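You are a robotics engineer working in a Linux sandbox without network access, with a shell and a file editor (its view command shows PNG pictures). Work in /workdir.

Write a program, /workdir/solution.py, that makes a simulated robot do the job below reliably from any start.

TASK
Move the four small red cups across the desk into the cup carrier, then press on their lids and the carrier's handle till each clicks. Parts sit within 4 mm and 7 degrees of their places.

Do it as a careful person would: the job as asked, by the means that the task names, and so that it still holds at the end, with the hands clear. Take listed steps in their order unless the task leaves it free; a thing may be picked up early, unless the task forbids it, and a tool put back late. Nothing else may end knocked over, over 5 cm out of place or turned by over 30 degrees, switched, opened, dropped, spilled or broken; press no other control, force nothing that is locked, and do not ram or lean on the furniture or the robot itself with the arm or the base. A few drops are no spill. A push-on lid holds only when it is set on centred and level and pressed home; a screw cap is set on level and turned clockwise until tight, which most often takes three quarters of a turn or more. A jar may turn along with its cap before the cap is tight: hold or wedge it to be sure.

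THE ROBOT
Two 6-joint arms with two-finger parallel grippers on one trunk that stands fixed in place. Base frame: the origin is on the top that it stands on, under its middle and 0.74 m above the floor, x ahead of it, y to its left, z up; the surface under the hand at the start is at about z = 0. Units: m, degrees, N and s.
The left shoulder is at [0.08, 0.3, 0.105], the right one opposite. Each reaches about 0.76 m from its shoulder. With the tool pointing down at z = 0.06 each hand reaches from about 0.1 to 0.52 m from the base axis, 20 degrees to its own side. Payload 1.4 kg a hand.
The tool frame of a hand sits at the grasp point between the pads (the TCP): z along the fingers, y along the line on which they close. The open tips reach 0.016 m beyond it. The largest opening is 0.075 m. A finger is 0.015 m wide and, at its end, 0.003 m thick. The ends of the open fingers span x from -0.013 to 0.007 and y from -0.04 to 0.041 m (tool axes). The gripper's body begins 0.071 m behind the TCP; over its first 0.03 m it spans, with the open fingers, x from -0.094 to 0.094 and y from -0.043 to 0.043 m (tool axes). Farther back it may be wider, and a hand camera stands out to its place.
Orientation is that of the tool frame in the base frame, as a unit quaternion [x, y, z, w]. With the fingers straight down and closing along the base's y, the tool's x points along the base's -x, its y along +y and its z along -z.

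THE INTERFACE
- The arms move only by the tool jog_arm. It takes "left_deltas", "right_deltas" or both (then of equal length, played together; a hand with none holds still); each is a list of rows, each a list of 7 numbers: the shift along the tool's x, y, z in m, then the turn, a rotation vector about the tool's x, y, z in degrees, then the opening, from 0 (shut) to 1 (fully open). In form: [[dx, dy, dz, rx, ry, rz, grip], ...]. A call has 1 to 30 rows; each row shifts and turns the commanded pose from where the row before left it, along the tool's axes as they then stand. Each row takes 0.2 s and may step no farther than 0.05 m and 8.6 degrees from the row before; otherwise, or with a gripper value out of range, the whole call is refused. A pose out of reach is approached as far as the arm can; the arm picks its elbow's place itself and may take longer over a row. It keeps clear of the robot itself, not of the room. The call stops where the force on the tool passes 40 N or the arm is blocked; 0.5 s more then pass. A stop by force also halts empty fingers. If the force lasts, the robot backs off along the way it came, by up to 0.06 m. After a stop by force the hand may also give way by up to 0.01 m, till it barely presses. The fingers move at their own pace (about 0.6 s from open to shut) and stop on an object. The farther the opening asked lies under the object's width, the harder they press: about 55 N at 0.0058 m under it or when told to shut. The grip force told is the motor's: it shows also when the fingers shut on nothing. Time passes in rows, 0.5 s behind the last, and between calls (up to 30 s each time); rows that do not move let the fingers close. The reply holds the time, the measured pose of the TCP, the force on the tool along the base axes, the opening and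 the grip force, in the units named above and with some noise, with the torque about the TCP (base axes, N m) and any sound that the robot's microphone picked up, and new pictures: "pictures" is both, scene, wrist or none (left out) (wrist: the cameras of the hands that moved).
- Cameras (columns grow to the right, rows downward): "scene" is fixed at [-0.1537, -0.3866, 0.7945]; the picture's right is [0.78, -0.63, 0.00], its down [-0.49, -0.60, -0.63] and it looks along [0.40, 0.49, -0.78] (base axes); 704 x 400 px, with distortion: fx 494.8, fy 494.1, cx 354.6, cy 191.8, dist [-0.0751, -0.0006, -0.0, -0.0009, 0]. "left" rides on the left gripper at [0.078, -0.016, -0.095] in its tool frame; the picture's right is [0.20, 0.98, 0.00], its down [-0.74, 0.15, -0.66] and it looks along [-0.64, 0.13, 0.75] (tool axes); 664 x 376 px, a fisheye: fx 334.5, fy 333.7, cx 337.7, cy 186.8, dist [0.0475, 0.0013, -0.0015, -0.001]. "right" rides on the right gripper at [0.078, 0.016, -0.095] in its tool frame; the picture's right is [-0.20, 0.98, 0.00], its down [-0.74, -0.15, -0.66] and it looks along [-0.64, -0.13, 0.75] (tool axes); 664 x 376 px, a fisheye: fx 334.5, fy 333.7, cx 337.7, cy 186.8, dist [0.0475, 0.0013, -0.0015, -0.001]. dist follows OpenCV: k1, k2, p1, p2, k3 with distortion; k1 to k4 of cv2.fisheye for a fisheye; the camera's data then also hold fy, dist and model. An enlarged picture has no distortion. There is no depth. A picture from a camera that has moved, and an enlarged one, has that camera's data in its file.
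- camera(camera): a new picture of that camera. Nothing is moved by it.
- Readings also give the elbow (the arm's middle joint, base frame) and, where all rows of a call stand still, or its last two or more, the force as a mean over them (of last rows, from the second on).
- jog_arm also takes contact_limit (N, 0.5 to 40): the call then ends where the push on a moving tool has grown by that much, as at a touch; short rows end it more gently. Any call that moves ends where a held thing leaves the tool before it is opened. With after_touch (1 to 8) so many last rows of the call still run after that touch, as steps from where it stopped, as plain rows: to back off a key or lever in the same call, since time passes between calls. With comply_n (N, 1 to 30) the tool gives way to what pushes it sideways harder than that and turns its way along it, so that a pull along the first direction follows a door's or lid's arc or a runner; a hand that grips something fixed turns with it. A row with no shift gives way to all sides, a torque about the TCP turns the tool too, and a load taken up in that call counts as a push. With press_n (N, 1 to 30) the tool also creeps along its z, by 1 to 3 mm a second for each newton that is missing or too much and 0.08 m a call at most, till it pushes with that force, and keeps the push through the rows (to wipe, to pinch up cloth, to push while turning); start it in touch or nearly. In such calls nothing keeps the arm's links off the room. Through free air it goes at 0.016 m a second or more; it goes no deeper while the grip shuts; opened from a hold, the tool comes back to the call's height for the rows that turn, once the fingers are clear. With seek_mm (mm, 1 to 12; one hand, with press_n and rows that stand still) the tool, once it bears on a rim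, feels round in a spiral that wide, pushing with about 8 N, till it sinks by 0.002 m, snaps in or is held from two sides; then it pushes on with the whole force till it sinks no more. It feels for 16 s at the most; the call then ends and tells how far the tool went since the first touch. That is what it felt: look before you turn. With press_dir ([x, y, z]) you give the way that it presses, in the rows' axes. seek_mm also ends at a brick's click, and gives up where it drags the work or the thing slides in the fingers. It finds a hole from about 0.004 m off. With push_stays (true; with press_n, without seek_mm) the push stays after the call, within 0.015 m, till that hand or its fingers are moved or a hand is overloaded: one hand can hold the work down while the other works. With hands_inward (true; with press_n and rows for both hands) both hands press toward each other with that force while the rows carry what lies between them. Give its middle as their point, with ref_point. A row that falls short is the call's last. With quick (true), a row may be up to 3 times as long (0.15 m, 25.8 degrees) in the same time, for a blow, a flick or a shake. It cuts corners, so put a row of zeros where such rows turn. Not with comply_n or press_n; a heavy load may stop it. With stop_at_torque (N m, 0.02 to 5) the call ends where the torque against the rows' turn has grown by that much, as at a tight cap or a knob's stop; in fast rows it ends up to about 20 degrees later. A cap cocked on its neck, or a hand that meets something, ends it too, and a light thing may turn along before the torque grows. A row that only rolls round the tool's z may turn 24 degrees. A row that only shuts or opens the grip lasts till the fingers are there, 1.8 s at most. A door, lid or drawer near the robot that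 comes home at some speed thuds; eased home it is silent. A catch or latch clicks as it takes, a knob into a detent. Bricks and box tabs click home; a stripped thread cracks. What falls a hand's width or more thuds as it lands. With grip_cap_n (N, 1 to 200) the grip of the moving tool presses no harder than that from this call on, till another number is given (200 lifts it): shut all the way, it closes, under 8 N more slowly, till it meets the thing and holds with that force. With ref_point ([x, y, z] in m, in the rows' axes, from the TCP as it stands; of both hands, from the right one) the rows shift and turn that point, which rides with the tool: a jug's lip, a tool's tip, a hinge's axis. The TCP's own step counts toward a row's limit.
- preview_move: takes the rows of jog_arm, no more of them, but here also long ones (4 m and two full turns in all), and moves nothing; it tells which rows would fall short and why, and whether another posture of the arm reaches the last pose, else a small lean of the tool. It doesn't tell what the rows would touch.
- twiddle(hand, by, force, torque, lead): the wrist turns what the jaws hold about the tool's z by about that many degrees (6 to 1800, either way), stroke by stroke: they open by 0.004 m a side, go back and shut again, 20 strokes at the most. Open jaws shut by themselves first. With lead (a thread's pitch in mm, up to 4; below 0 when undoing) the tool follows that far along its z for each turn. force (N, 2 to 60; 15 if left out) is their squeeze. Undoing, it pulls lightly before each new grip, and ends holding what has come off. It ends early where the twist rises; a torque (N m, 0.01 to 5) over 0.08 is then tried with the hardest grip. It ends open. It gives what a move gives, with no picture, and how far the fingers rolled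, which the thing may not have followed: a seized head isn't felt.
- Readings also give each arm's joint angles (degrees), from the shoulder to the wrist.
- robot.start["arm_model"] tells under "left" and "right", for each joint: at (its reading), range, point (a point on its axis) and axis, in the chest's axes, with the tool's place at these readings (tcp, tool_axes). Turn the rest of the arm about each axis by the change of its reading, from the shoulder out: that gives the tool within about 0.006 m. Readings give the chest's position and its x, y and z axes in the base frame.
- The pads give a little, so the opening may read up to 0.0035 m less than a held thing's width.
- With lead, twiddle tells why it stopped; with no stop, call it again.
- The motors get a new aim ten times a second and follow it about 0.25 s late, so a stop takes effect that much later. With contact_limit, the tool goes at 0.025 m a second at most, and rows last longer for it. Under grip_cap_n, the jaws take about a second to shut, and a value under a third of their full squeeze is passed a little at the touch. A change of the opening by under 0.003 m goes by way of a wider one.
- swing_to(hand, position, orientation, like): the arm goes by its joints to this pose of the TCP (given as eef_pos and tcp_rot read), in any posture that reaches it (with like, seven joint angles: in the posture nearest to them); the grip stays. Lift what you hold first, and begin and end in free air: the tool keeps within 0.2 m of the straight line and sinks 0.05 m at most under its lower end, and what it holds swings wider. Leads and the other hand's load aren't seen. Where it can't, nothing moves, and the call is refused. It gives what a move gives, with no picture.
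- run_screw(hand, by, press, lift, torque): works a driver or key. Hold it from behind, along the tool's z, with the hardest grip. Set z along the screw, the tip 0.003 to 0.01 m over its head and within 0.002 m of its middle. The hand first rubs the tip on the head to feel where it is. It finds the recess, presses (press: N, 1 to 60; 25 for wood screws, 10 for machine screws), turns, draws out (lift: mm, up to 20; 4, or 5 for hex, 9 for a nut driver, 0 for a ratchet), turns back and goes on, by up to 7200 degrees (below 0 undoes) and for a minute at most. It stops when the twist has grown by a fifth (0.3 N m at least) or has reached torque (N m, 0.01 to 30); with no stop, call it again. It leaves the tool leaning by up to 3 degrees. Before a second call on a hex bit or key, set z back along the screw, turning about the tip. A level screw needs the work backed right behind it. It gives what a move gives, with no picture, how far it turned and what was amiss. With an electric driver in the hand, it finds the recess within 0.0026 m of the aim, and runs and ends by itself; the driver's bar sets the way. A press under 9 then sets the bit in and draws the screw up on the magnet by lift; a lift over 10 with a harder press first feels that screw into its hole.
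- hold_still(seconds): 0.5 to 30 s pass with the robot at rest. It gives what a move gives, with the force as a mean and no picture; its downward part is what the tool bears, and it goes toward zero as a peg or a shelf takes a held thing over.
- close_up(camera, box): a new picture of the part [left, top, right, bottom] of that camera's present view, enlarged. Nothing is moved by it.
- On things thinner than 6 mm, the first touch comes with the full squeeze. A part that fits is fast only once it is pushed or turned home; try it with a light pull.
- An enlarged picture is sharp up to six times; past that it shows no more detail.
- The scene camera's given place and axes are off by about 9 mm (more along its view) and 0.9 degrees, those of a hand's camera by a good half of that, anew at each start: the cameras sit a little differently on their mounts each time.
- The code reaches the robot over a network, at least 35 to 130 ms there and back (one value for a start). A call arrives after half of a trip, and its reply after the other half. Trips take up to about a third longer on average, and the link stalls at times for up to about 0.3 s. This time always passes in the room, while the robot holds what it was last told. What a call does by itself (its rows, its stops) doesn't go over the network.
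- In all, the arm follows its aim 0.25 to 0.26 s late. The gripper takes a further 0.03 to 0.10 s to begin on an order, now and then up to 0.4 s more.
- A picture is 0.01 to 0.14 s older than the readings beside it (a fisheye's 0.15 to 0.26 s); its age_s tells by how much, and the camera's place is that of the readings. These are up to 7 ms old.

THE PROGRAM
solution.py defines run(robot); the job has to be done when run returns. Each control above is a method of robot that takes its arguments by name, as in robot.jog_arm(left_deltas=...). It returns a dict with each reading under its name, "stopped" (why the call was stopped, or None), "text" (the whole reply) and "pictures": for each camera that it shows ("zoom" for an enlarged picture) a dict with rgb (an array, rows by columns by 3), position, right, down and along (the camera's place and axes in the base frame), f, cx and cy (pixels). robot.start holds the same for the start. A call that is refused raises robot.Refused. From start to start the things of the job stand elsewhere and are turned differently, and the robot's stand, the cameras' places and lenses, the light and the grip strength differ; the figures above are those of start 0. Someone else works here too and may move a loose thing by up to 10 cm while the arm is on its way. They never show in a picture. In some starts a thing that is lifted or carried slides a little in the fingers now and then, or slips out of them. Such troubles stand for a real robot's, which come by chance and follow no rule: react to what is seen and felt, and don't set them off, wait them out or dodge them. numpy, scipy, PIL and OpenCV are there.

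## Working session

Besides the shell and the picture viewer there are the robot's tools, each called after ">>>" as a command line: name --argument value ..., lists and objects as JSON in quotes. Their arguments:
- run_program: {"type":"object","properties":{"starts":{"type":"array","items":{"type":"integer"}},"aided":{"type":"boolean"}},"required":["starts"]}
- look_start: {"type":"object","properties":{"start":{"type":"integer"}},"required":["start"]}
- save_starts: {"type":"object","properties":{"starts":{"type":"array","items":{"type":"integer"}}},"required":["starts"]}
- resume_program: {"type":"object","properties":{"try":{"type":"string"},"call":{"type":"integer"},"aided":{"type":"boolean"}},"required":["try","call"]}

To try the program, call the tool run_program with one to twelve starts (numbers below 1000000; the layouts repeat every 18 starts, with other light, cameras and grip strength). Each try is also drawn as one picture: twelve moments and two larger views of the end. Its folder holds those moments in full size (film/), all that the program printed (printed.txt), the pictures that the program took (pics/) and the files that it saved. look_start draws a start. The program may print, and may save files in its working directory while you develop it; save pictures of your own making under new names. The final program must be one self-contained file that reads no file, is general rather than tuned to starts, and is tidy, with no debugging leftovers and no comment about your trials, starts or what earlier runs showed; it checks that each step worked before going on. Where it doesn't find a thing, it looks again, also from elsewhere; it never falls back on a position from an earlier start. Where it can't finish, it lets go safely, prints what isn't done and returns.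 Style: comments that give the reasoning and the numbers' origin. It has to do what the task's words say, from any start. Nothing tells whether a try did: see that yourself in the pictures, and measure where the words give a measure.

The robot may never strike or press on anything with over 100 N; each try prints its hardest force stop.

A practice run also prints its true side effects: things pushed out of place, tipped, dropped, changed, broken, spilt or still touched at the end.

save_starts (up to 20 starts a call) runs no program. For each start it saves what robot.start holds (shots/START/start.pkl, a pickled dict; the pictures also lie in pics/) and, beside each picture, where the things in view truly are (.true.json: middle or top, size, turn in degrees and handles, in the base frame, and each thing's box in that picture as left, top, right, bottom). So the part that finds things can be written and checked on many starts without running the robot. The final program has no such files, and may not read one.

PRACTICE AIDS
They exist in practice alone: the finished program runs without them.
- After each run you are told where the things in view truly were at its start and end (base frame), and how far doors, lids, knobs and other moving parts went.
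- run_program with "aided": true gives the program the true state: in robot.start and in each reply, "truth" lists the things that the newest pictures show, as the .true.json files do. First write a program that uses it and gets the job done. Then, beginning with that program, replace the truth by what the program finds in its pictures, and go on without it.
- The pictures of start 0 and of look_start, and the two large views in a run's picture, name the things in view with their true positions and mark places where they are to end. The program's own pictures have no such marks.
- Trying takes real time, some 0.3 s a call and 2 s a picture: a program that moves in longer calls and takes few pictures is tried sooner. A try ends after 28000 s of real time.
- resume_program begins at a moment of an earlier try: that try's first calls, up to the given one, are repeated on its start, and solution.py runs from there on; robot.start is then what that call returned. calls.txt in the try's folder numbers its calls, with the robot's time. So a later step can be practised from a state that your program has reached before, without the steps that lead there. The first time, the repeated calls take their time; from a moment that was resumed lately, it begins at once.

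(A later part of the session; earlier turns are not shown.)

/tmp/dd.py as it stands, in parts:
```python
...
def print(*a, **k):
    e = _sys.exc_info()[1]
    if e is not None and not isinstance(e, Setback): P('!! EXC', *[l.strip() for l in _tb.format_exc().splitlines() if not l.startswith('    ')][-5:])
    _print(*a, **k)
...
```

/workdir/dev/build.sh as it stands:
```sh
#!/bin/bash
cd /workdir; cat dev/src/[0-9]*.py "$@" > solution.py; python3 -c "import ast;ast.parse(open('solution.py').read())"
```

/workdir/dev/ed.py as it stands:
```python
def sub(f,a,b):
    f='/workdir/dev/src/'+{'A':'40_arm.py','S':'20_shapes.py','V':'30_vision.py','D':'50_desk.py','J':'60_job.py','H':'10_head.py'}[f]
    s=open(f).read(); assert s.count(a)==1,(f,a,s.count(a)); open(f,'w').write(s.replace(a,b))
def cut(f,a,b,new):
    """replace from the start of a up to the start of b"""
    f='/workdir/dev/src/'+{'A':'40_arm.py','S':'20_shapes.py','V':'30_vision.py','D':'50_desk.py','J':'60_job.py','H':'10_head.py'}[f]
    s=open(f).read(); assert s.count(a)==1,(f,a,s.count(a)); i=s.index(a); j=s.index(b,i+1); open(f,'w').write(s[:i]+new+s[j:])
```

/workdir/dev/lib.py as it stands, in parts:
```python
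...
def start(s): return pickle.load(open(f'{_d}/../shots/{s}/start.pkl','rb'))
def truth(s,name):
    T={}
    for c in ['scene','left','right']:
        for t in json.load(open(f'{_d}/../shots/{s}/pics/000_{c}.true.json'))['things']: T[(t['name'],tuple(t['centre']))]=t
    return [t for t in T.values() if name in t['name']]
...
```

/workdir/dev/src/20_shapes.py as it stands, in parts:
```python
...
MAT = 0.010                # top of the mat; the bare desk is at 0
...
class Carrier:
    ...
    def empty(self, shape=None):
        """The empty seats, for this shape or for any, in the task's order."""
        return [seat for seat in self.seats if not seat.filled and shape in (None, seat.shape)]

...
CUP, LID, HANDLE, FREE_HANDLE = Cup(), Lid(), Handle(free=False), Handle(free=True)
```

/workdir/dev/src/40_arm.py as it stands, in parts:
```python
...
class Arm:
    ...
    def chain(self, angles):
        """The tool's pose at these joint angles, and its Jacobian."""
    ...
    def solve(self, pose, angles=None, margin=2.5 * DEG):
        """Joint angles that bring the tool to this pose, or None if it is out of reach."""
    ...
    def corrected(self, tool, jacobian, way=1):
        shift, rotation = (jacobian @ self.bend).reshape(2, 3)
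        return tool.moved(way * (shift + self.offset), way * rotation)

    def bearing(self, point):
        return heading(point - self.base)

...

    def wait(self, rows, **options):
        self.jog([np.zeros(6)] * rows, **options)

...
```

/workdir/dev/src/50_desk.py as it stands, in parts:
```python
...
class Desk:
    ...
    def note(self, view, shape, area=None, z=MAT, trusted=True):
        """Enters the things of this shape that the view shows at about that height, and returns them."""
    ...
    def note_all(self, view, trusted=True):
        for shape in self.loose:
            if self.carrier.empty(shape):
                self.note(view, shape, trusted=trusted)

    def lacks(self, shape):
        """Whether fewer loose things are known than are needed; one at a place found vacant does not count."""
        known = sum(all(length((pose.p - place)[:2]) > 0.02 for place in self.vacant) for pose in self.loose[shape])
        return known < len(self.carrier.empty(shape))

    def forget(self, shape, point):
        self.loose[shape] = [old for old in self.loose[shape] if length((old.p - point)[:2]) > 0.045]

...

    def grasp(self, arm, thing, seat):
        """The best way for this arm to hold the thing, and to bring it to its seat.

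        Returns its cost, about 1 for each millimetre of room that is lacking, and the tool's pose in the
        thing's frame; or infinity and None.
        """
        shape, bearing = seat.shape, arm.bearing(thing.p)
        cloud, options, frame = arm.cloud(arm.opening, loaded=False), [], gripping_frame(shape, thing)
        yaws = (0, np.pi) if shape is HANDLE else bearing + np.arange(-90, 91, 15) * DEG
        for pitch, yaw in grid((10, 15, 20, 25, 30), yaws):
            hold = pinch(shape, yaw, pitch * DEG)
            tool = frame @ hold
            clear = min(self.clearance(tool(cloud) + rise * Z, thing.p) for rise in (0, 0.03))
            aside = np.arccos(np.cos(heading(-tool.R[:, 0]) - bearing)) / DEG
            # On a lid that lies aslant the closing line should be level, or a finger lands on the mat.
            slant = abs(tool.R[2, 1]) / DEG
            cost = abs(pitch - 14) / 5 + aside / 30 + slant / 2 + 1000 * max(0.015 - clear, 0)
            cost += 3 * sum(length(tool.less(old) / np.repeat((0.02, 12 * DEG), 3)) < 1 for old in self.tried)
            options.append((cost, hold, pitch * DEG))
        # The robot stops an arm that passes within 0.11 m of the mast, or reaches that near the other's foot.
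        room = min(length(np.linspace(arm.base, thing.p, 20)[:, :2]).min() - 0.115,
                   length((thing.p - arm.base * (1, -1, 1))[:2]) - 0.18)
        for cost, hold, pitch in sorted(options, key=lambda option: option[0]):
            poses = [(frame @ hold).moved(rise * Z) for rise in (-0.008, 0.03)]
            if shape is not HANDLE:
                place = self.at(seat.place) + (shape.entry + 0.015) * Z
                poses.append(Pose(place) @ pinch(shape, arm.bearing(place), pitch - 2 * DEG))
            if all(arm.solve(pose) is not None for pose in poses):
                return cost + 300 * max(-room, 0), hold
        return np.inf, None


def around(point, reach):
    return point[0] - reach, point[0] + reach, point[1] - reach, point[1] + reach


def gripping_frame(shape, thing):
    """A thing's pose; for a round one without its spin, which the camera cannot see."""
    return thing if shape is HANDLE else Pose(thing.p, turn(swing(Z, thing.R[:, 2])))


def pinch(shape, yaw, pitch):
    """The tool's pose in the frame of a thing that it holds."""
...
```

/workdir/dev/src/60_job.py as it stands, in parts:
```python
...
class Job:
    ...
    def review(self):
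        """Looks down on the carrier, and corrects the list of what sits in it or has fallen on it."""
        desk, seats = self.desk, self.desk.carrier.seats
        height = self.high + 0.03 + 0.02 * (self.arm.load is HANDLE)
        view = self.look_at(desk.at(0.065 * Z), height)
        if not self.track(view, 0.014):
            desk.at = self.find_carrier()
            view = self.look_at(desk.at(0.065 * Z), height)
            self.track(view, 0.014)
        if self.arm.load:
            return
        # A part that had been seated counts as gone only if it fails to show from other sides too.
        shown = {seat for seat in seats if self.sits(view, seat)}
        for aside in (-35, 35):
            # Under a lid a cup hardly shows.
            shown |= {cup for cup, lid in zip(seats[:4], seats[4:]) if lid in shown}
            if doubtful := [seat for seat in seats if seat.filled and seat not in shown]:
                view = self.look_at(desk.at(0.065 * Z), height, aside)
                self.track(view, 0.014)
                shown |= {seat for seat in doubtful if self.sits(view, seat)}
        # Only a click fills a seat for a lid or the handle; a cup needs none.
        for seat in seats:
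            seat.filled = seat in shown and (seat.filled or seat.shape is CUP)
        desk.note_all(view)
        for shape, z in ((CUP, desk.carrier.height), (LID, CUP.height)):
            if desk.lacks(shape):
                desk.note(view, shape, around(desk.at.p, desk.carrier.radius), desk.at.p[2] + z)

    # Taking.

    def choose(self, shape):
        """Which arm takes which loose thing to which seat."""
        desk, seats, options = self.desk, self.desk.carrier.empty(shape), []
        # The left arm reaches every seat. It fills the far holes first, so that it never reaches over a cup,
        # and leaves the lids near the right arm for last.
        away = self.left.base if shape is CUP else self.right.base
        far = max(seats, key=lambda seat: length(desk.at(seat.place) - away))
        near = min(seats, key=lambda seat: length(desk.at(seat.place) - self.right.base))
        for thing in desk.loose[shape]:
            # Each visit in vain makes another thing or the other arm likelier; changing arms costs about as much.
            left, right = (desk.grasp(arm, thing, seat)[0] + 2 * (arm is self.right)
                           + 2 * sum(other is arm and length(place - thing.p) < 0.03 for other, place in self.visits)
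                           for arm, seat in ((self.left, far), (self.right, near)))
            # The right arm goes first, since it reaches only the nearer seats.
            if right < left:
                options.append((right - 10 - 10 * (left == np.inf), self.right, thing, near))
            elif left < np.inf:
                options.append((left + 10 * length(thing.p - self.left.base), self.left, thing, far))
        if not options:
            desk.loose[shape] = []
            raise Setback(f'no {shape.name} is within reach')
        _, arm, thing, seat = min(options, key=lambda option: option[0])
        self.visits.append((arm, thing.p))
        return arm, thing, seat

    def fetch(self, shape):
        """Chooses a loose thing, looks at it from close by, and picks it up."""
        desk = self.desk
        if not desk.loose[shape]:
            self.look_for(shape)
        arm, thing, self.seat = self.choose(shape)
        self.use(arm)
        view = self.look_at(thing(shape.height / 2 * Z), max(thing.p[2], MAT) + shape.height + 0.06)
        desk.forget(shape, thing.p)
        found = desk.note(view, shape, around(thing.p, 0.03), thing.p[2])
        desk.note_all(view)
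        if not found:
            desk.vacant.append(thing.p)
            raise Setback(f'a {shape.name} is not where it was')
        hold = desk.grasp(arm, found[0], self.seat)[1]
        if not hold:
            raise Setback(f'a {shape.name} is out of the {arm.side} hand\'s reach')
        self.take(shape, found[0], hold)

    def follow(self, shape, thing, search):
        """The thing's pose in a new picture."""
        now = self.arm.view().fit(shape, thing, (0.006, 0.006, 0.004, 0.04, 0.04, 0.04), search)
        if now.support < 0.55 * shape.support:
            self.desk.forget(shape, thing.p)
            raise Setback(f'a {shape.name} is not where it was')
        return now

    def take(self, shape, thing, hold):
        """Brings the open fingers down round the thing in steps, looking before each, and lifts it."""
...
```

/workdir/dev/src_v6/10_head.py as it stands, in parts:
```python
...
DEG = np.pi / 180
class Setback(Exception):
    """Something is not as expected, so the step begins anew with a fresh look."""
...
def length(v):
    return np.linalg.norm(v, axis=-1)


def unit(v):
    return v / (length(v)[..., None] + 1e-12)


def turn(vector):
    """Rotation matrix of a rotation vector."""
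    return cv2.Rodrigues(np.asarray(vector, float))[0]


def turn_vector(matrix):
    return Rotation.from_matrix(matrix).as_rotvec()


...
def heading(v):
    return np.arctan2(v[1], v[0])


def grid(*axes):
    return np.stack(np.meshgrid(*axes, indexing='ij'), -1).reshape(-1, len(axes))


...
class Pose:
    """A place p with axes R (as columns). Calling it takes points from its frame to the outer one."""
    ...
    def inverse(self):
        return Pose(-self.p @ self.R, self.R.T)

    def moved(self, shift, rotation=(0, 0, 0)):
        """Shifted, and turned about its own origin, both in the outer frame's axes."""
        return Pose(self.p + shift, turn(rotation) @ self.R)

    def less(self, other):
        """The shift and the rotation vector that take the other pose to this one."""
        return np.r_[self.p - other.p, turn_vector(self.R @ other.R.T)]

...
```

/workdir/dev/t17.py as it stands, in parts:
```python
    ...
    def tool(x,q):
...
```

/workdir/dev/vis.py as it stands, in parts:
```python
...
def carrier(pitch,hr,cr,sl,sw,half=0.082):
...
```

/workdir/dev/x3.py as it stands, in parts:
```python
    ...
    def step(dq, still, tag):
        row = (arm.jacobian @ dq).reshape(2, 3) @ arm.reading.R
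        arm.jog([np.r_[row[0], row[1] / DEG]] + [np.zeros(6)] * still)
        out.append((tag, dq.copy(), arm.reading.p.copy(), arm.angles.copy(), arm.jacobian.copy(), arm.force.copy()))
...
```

```bash
cd /workdir/dev; python3 - <<'E'
from ed import *
sub('A','''    def wait(self, rows, **options):''','''    def can_follow(self, poses):
        """Asks the robot whether it would go through these poses; it keeps well clear of its own body."""
        aims = [self.reading] + [self.corrected(pose, self.jacobian, -1) for pose in poses]
        steps = [a.inverse() @ b for a, b in zip(aims, aims[1:])]
        rows = [[*map(float, np.r_[step.p, turn_vector(step.R) / DEG]), self.grip] for step in steps]
        return 'fall short' not in self.robot.preview_move(**{f'{self.side}_deltas': rows})['text']

    def wait(self, rows, **options):''')
cut('D','''    def grasp(self, arm, thing, seat):''','''        shape, bearing = seat.shape''','''    def grasps(self, arm, thing, seat):
        """The ways in which this arm can hold the thing and bring it to its seat, best first.

        Each is a cost, about 1 for each millimetre of room that is lacking, and the tool's pose in the
        thing's frame.
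        """
''')
sub('D',"grid((10, 15, 20, 25, 30), yaws)","grid(range(5, 31, 5), yaws)")
sub('D','''            poses = [(frame @ hold).moved(rise * Z) for rise in (-0.008, 0.03)]
''','''            poses = leeway(frame @ hold)
''')
sub('D','''                return cost + 300 * max(-room, 0), hold
        return np.inf, None
''','''                yield cost + 300 * max(-room, 0), hold
''')
sub('D','''def gripping_frame(shape, thing):''','''def leeway(tool):
    """The poses that a grasp may take: it begins higher up, its aim sinks, and closer looks shift it."""
    return [tool.moved(shift) for shift in (0.03 * Z, *grid((-0.004, 0.004), (-0.004, 0.004), (-0.009,)))]


def gripping_frame(shape, thing):''')
sub('J','''            left, right = (desk.grasp(arm, thing, seat)[0] + 2 * (arm is self.right)
''','''            left, right = (next(desk.grasps(arm, thing, seat), [np.inf])[0] + 2 * (arm is self.right)
''')
cut('J','''        hold = desk.grasp(arm, found[0], self.seat)[1]''','''
    def follow(''','''        for _, hold in desk.grasps(arm, found[0], self.seat):
            if arm.can_follow(leeway(gripping_frame(shape, found[0]) @ hold)):
                return self.take(shape, found[0], hold)
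        raise Setback(f"a {shape.name} is out of the {arm.side} hand's reach")
''')
cut('J','''        # Only a click fills a seat for a lid''','''
    # Taking.''','''        # Only a click fills a seat for a lid or the handle.
        for seat in seats[4:]:
            seat.filled &= seat in shown
        plate, fallen = around(desk.at.p, desk.carrier.radius), []
        if desk.carrier.empty(LID) and not desk.carrier.empty(CUP):
            fallen = desk.note(view, LID, plate, desk.at.p[2] + CUP.height)
        # A cup needs no click, and may be hidden by a lid that has fallen on it.
        for seat in seats[:4]:
            seat.filled = seat in shown or bool(fallen)
        desk.note_all(view)
        if desk.lacks(CUP):
            desk.note(view, CUP, plate, desk.at.p[2] + desk.carrier.height)
''')
E
grep -n "def choose" -A28 src/60_job.py
```

```text
203:    def choose(self, shape):
204-        """Which arm takes which loose thing to which seat."""
205-        desk, seats, options = self.desk, self.desk.carrier.empty(shape), []
206-        # The left arm reaches every seat. It fills the far holes first, so that it never reaches over a cup,
207-        # and leaves the lids near the right arm for last.
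208-        away = self.left.base if shape is CUP else self.right.base
209-        far = max(seats, key=lambda seat: length(desk.at(seat.place) - away))
210-        near = min(seats, key=lambda seat: length(desk.at(seat.place) - self.right.base))
211-        for thing in desk.loose[shape]:
212-            # Each visit in vain makes another thing or the other arm likelier; changing arms costs about as much.
213-            left, right = (next(desk.grasps(arm, thing, seat), [np.inf])[0] + 2 * (arm is self.right)
214-                           + 2 * sum(other is arm and length(place - thing.p) < 0.03 for other, place in self.visits)
215-                           for arm, seat in ((self.left, far), (self.right, near)))
216-            # The right arm goes first, since it reaches only the nearer seats.
217-            if right < left:
218-                options.append((right - 10 - 10 * (left == np.inf), self.right, thing, near))
219-            elif left < np.inf:
220-                options.append((left + 10 * length(thing.p - self.left.base), self.left, thing, far))
221-        if not options:
222-            desk.loose[shape] = []
223-            raise Setback(f'no {shape.name} is within reach')
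224-        _, arm, thing, seat = min(options, key=lambda option: option[0])
225-        self.visits.append((arm, thing.p))
226-        return arm, thing, seat
227-
228-    def fetch(self, shape):
229-        """Chooses a loose thing, looks at it from close by, and picks it up."""
230-        desk = self.desk
231-        if not desk.loose[shape]:
```

```bash
cd /workdir/dev; python3 - <<'E'
from ed import *
sub('J','''            left, right = (next(desk.grasps(arm, thing, seat), [np.inf])[0] + 2 * (arm is self.right)
                           + 2 * sum(other is arm and length(place - thing.p) < 0.03 for other, place in self.visits)
                           for arm, seat in ((self.left, far), (self.right, near)))
            # The right arm goes first, since it reaches only the nearer seats.
            if right < left:
                options.append((right - 10 - 10 * (left == np.inf), self.right, thing, near))
            elif left < np.inf:
                options.append((left + 10 * length(thing.p - self.left.base), self.left, thing, far))
''','''            left, right = (next(desk.grasps(arm, thing, seat), [np.inf])[0] + 2 * (arm is self.right)
                           + 2 * sum(other is arm and length(place - thing.p) < 0.03 for other, place in self.visits)
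                           for arm, seat in ((self.left, far), (self.right, near)))
            # What has fallen on the carrier goes first; then the right arm, which reaches only the nearer seats.
            haste = 50 * (thing.p[2] > desk.carrier.height)
            if right < left:
                options.append((right - haste - 10 - 10 * (left == np.inf), self.right, thing, near))
            elif left < np.inf:
                options.append((left - haste + 10 * length(thing.p - self.left.base), self.left, thing, far))
''')
E
cat > t30.py <<'E'
from lib import *
for s in range(18):
    class R: start=globals()['start'](s)
    J=Job(R); d=J.desk
    c=truth(s,'cup carrier')
    cen={0:(.275,.045),5:(.275,.045),8:(.275,.045),10:(.275,.045),13:(.275,.045),11:(.325,.045),12:(.325,.045),15:(.325,.145),16:(.275,.245)}.get(s,(.325,.095))
    d.at=Pose((*cen,MAT),turn(np.pi/2*Z)); d.home=d.at.p
    for shape,name in ((CUP,'small red cup'),(LID,'small black lid'),(HANDLE,'carrier handle')):
        for t in truth(s,name):
            R_=turn(-t.get('tilt',0)*DEG*Y) if shape is not HANDLE else turn(np.pi/2*Z)
            d.loose[shape].append(Pose(np.array(t['centre'])-R_[:,2]*shape.height/2,R_))
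    out=[]; t=time.time()
    while d.carrier.empty() and d.loose[d.carrier.empty()[0].shape]:
        shape=d.carrier.empty()[0].shape
        arm,thing,seat=J.choose(shape); G=list(d.grasps(arm,thing,seat)); cost,hold=G[0]; tool=gripping_frame(shape,thing)@hold
        if cost>1.5 or len(G)<20 and shape is not HANDLE: out.append('%s %s %s c%.1f n%d as%.0f p%.0f'%(shape.name,arm.side[0],(thing.p[:2]*1e3).round(),cost,len(G),(heading(-tool.R[:,0])-arm.bearing(tool.p))/DEG,np.arccos(-hold.R[2,2])/DEG))
        d.forget(shape,thing.p); seat.filled=True
    print(s,len(d.carrier.empty()),'%.0fs'%(time.time()-t),' | '.join(out))
E
python3 t30.py
```

```text
0 0 24s lid r [ 142. -166.] c3.9 n13 as-62 p5 | handle l [415.  45.] c2.0 n5 as-55 p15
1 0 22s cup l [315. 256.] c1.7 n78 as-46 p15 | handle l [465.  95.] c3.3 n3 as-64 p20
2 0 25s lid l [123.  27.] c4.8 n78 as30 p5 | handle l [465.  95.] c3.3 n3 as-64 p20
3 0 22s lid l [ 385. -144.] c2.2 n6 as-0 p25 | handle l [465.  95.] c3.3 n3 as-64 p20
4 0 23s handle l [465.  95.] c3.3 n3 as-64 p20
5 0 21s lid r [ 422. -202.] c2.2 n78 as60 p15 | lid l [ 197. -192.] c2.8 n25 as-0 p20 | handle l [415.  45.] c2.0 n5 as-55 p15
6 0 23s lid l [ 385. -144.] c2.2 n6 as0 p25 | handle l [465.  95.] c3.3 n3 as-64 p20
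7 0 25s cup l [488. 198.] c1.7 n55 as45 p15 | handle l [465.  95.] c3.3 n3 as-64 p20
8 0 20s lid l [ 261. -210.] c2.2 n8 as0 p25 | lid l [ 340. -100.] c4.2 n42 as30 p15 | lid l [439. -38.] c10.7 n25 as-15 p25 | handle l [415.  45.] c2.0 n5 as-55 p15
9 0 21s lid l [ 121. -119.] c3.9 n78 as0 p15 | handle l [465.  95.] c3.3 n3 as-64 p20
10 0 21s lid r [ 418. -202.] c2.0 n78 as45 p15 | lid l [ 340. -100.] c4.2 n42 as30 p15 | handle l [415.  45.] c2.0 n5 as-55 p15
11 0 19s lid r [ 492. -196.] c2.2 n65 as-60 p15 | lid l [ 189. -192.] c8.1 n37 as44 p15 | handle l [465.  45.] c4.1 n2 as-58 p25
12 0 21s lid r [ 390. -100.] c3.2 n65 as61 p20 | lid l [ 193. -127.] c2.9 n78 as76 p15 | lid l [ 300. -171.] c2.2 n14 as0 p25 | handle l [465.  45.] c4.1 n2 as-58 p25
13 0 18s lid l [ 312. -198.] c3.2 n5 as0 p30 | lid l [ 340. -100.] c4.3 n42 as30 p15 | handle l [415.  45.] c2.0 n5 as-55 p15
14 0 19s handle l [465.  95.] c3.3 n3 as-64 p20
15 0 19s lid l [194. -23.] c3.5 n78 as77 p15 | lid l [ 413. -104.] c2.2 n12 as0 p25 | handle l [465. 145.] c2.5 n4 as-70 p15
16 0 24s lid l [ 22. 125.] c7.8 n51 as91 p15 | handle l [411. 245.] c2.9 n10 as-82 p15
17 0 18s lid l [ 338. -145.] c1.2 n19 as0 p20 | handle l [465.  95.] c3.3 n3 as-64 p20
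```

```bash
cd /workdir/dev; cat > t31.py <<'E'
from lib import *
class R: start=start(11)
J=Job(R); d=J.desk; a=J.left
d.at=Pose((.325,.045,MAT),turn(np.pi/2*Z)); d.home=d.at.p
out=unit(np.array([.465,.045,0])-a.base)
for dr in (-0.01,0,0.01,0.02,0.03,0.04):
    thing=Pose(np.array([.465,.045,.012])+dr*out,turn(np.pi/2*Z)); row=[]
    for pitch in range(5,46,5):
        for yaw in (0,np.pi):
            tool=thing@pinch(HANDLE,yaw,pitch*DEG)
            if abs((heading(-tool.R[:,0])-a.bearing(tool.p))/DEG+58)>30: continue
            q=a.zero
            tool=tool.moved(0.03*Z)
            for _ in range(60):
                t,j=a.chain(q); e=tool.less(t); st=np.linalg.solve(j.T@j+1e-5*np.eye(6),j.T@e); q=q+st/max(1,np.abs(st).max()/0.4)
            row.append('%d:%.0f/%.0f'%(pitch,q[2]/DEG,q[3]/DEG))
    print(dr,len(list(d.grasps(a,thing,d.carrier.seats[-1]))),*row)
E
python3 t31.py; grep -h "^left bend" ../runs/02[3-6]_*/log.txt | awk '{print $5}' | tr -d '[]' | awk -F, '{print $1*0.85-$2*0.53}' | sort -n | awk '{a[NR]=$1} END{print a[1],a[3],a[int(NR/2)],a[NR-2],a[NR]}'
```

```text
-0.01 3 5:-2/111 10:4/106 15:32/90 20:43/83 25:51/77 30:57/72 35:63/67 40:68/62 45:73/57
0 2 5:-4/112 10:-1/108 15:26/92 20:34/87 25:44/80 30:52/74 35:58/68 40:64/63 45:70/58
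0.01 1 5:-5/112 10:-3/109 15:2/104 20:11/98 25:36/83 30:46/76 35:53/70 40:60/65 45:65/59
0.02 0 5:-6/112 10:-4/109 15:-1/106 20:4/101 25:21/90 30:38/80 35:47/73 40:55/66 45:61/61
0.03 0 5:-7/112 10:-5/109 15:-3/106 20:0/102 25:15/92 30:26/85 35:40/76 40:49/69 45:56/62
0.04 0 5:-9/112 10:-7/109 15:-5/106 20:-2/103 25:3/98 30:17/89 35:29/80 40:42/72 45:51/65
-11.945 -10.688 0.412 13.528 14.447
```

```bash
cd /workdir/dev; python3 - <<'E'
from ed import *
sub('D','''        yaws = (0, np.pi) if shape is HANDLE else bearing + np.arange(-90, 91, 15) * DEG
        for pitch, yaw in grid(range(5, 31, 5), yaws):
''','''        yaws = (0, np.pi) if shape is HANDLE else bearing + np.arange(-90, 91, 15) * DEG
        # Leaning adds reach; low over the desk, more than 30 degrees would bring the camera down on things.
        for pitch, yaw in grid(range(5, 41 if shape is HANDLE else 31, 5), yaws):
''')
E
./build.sh dev/debug.py
```

```text
(no output)
```

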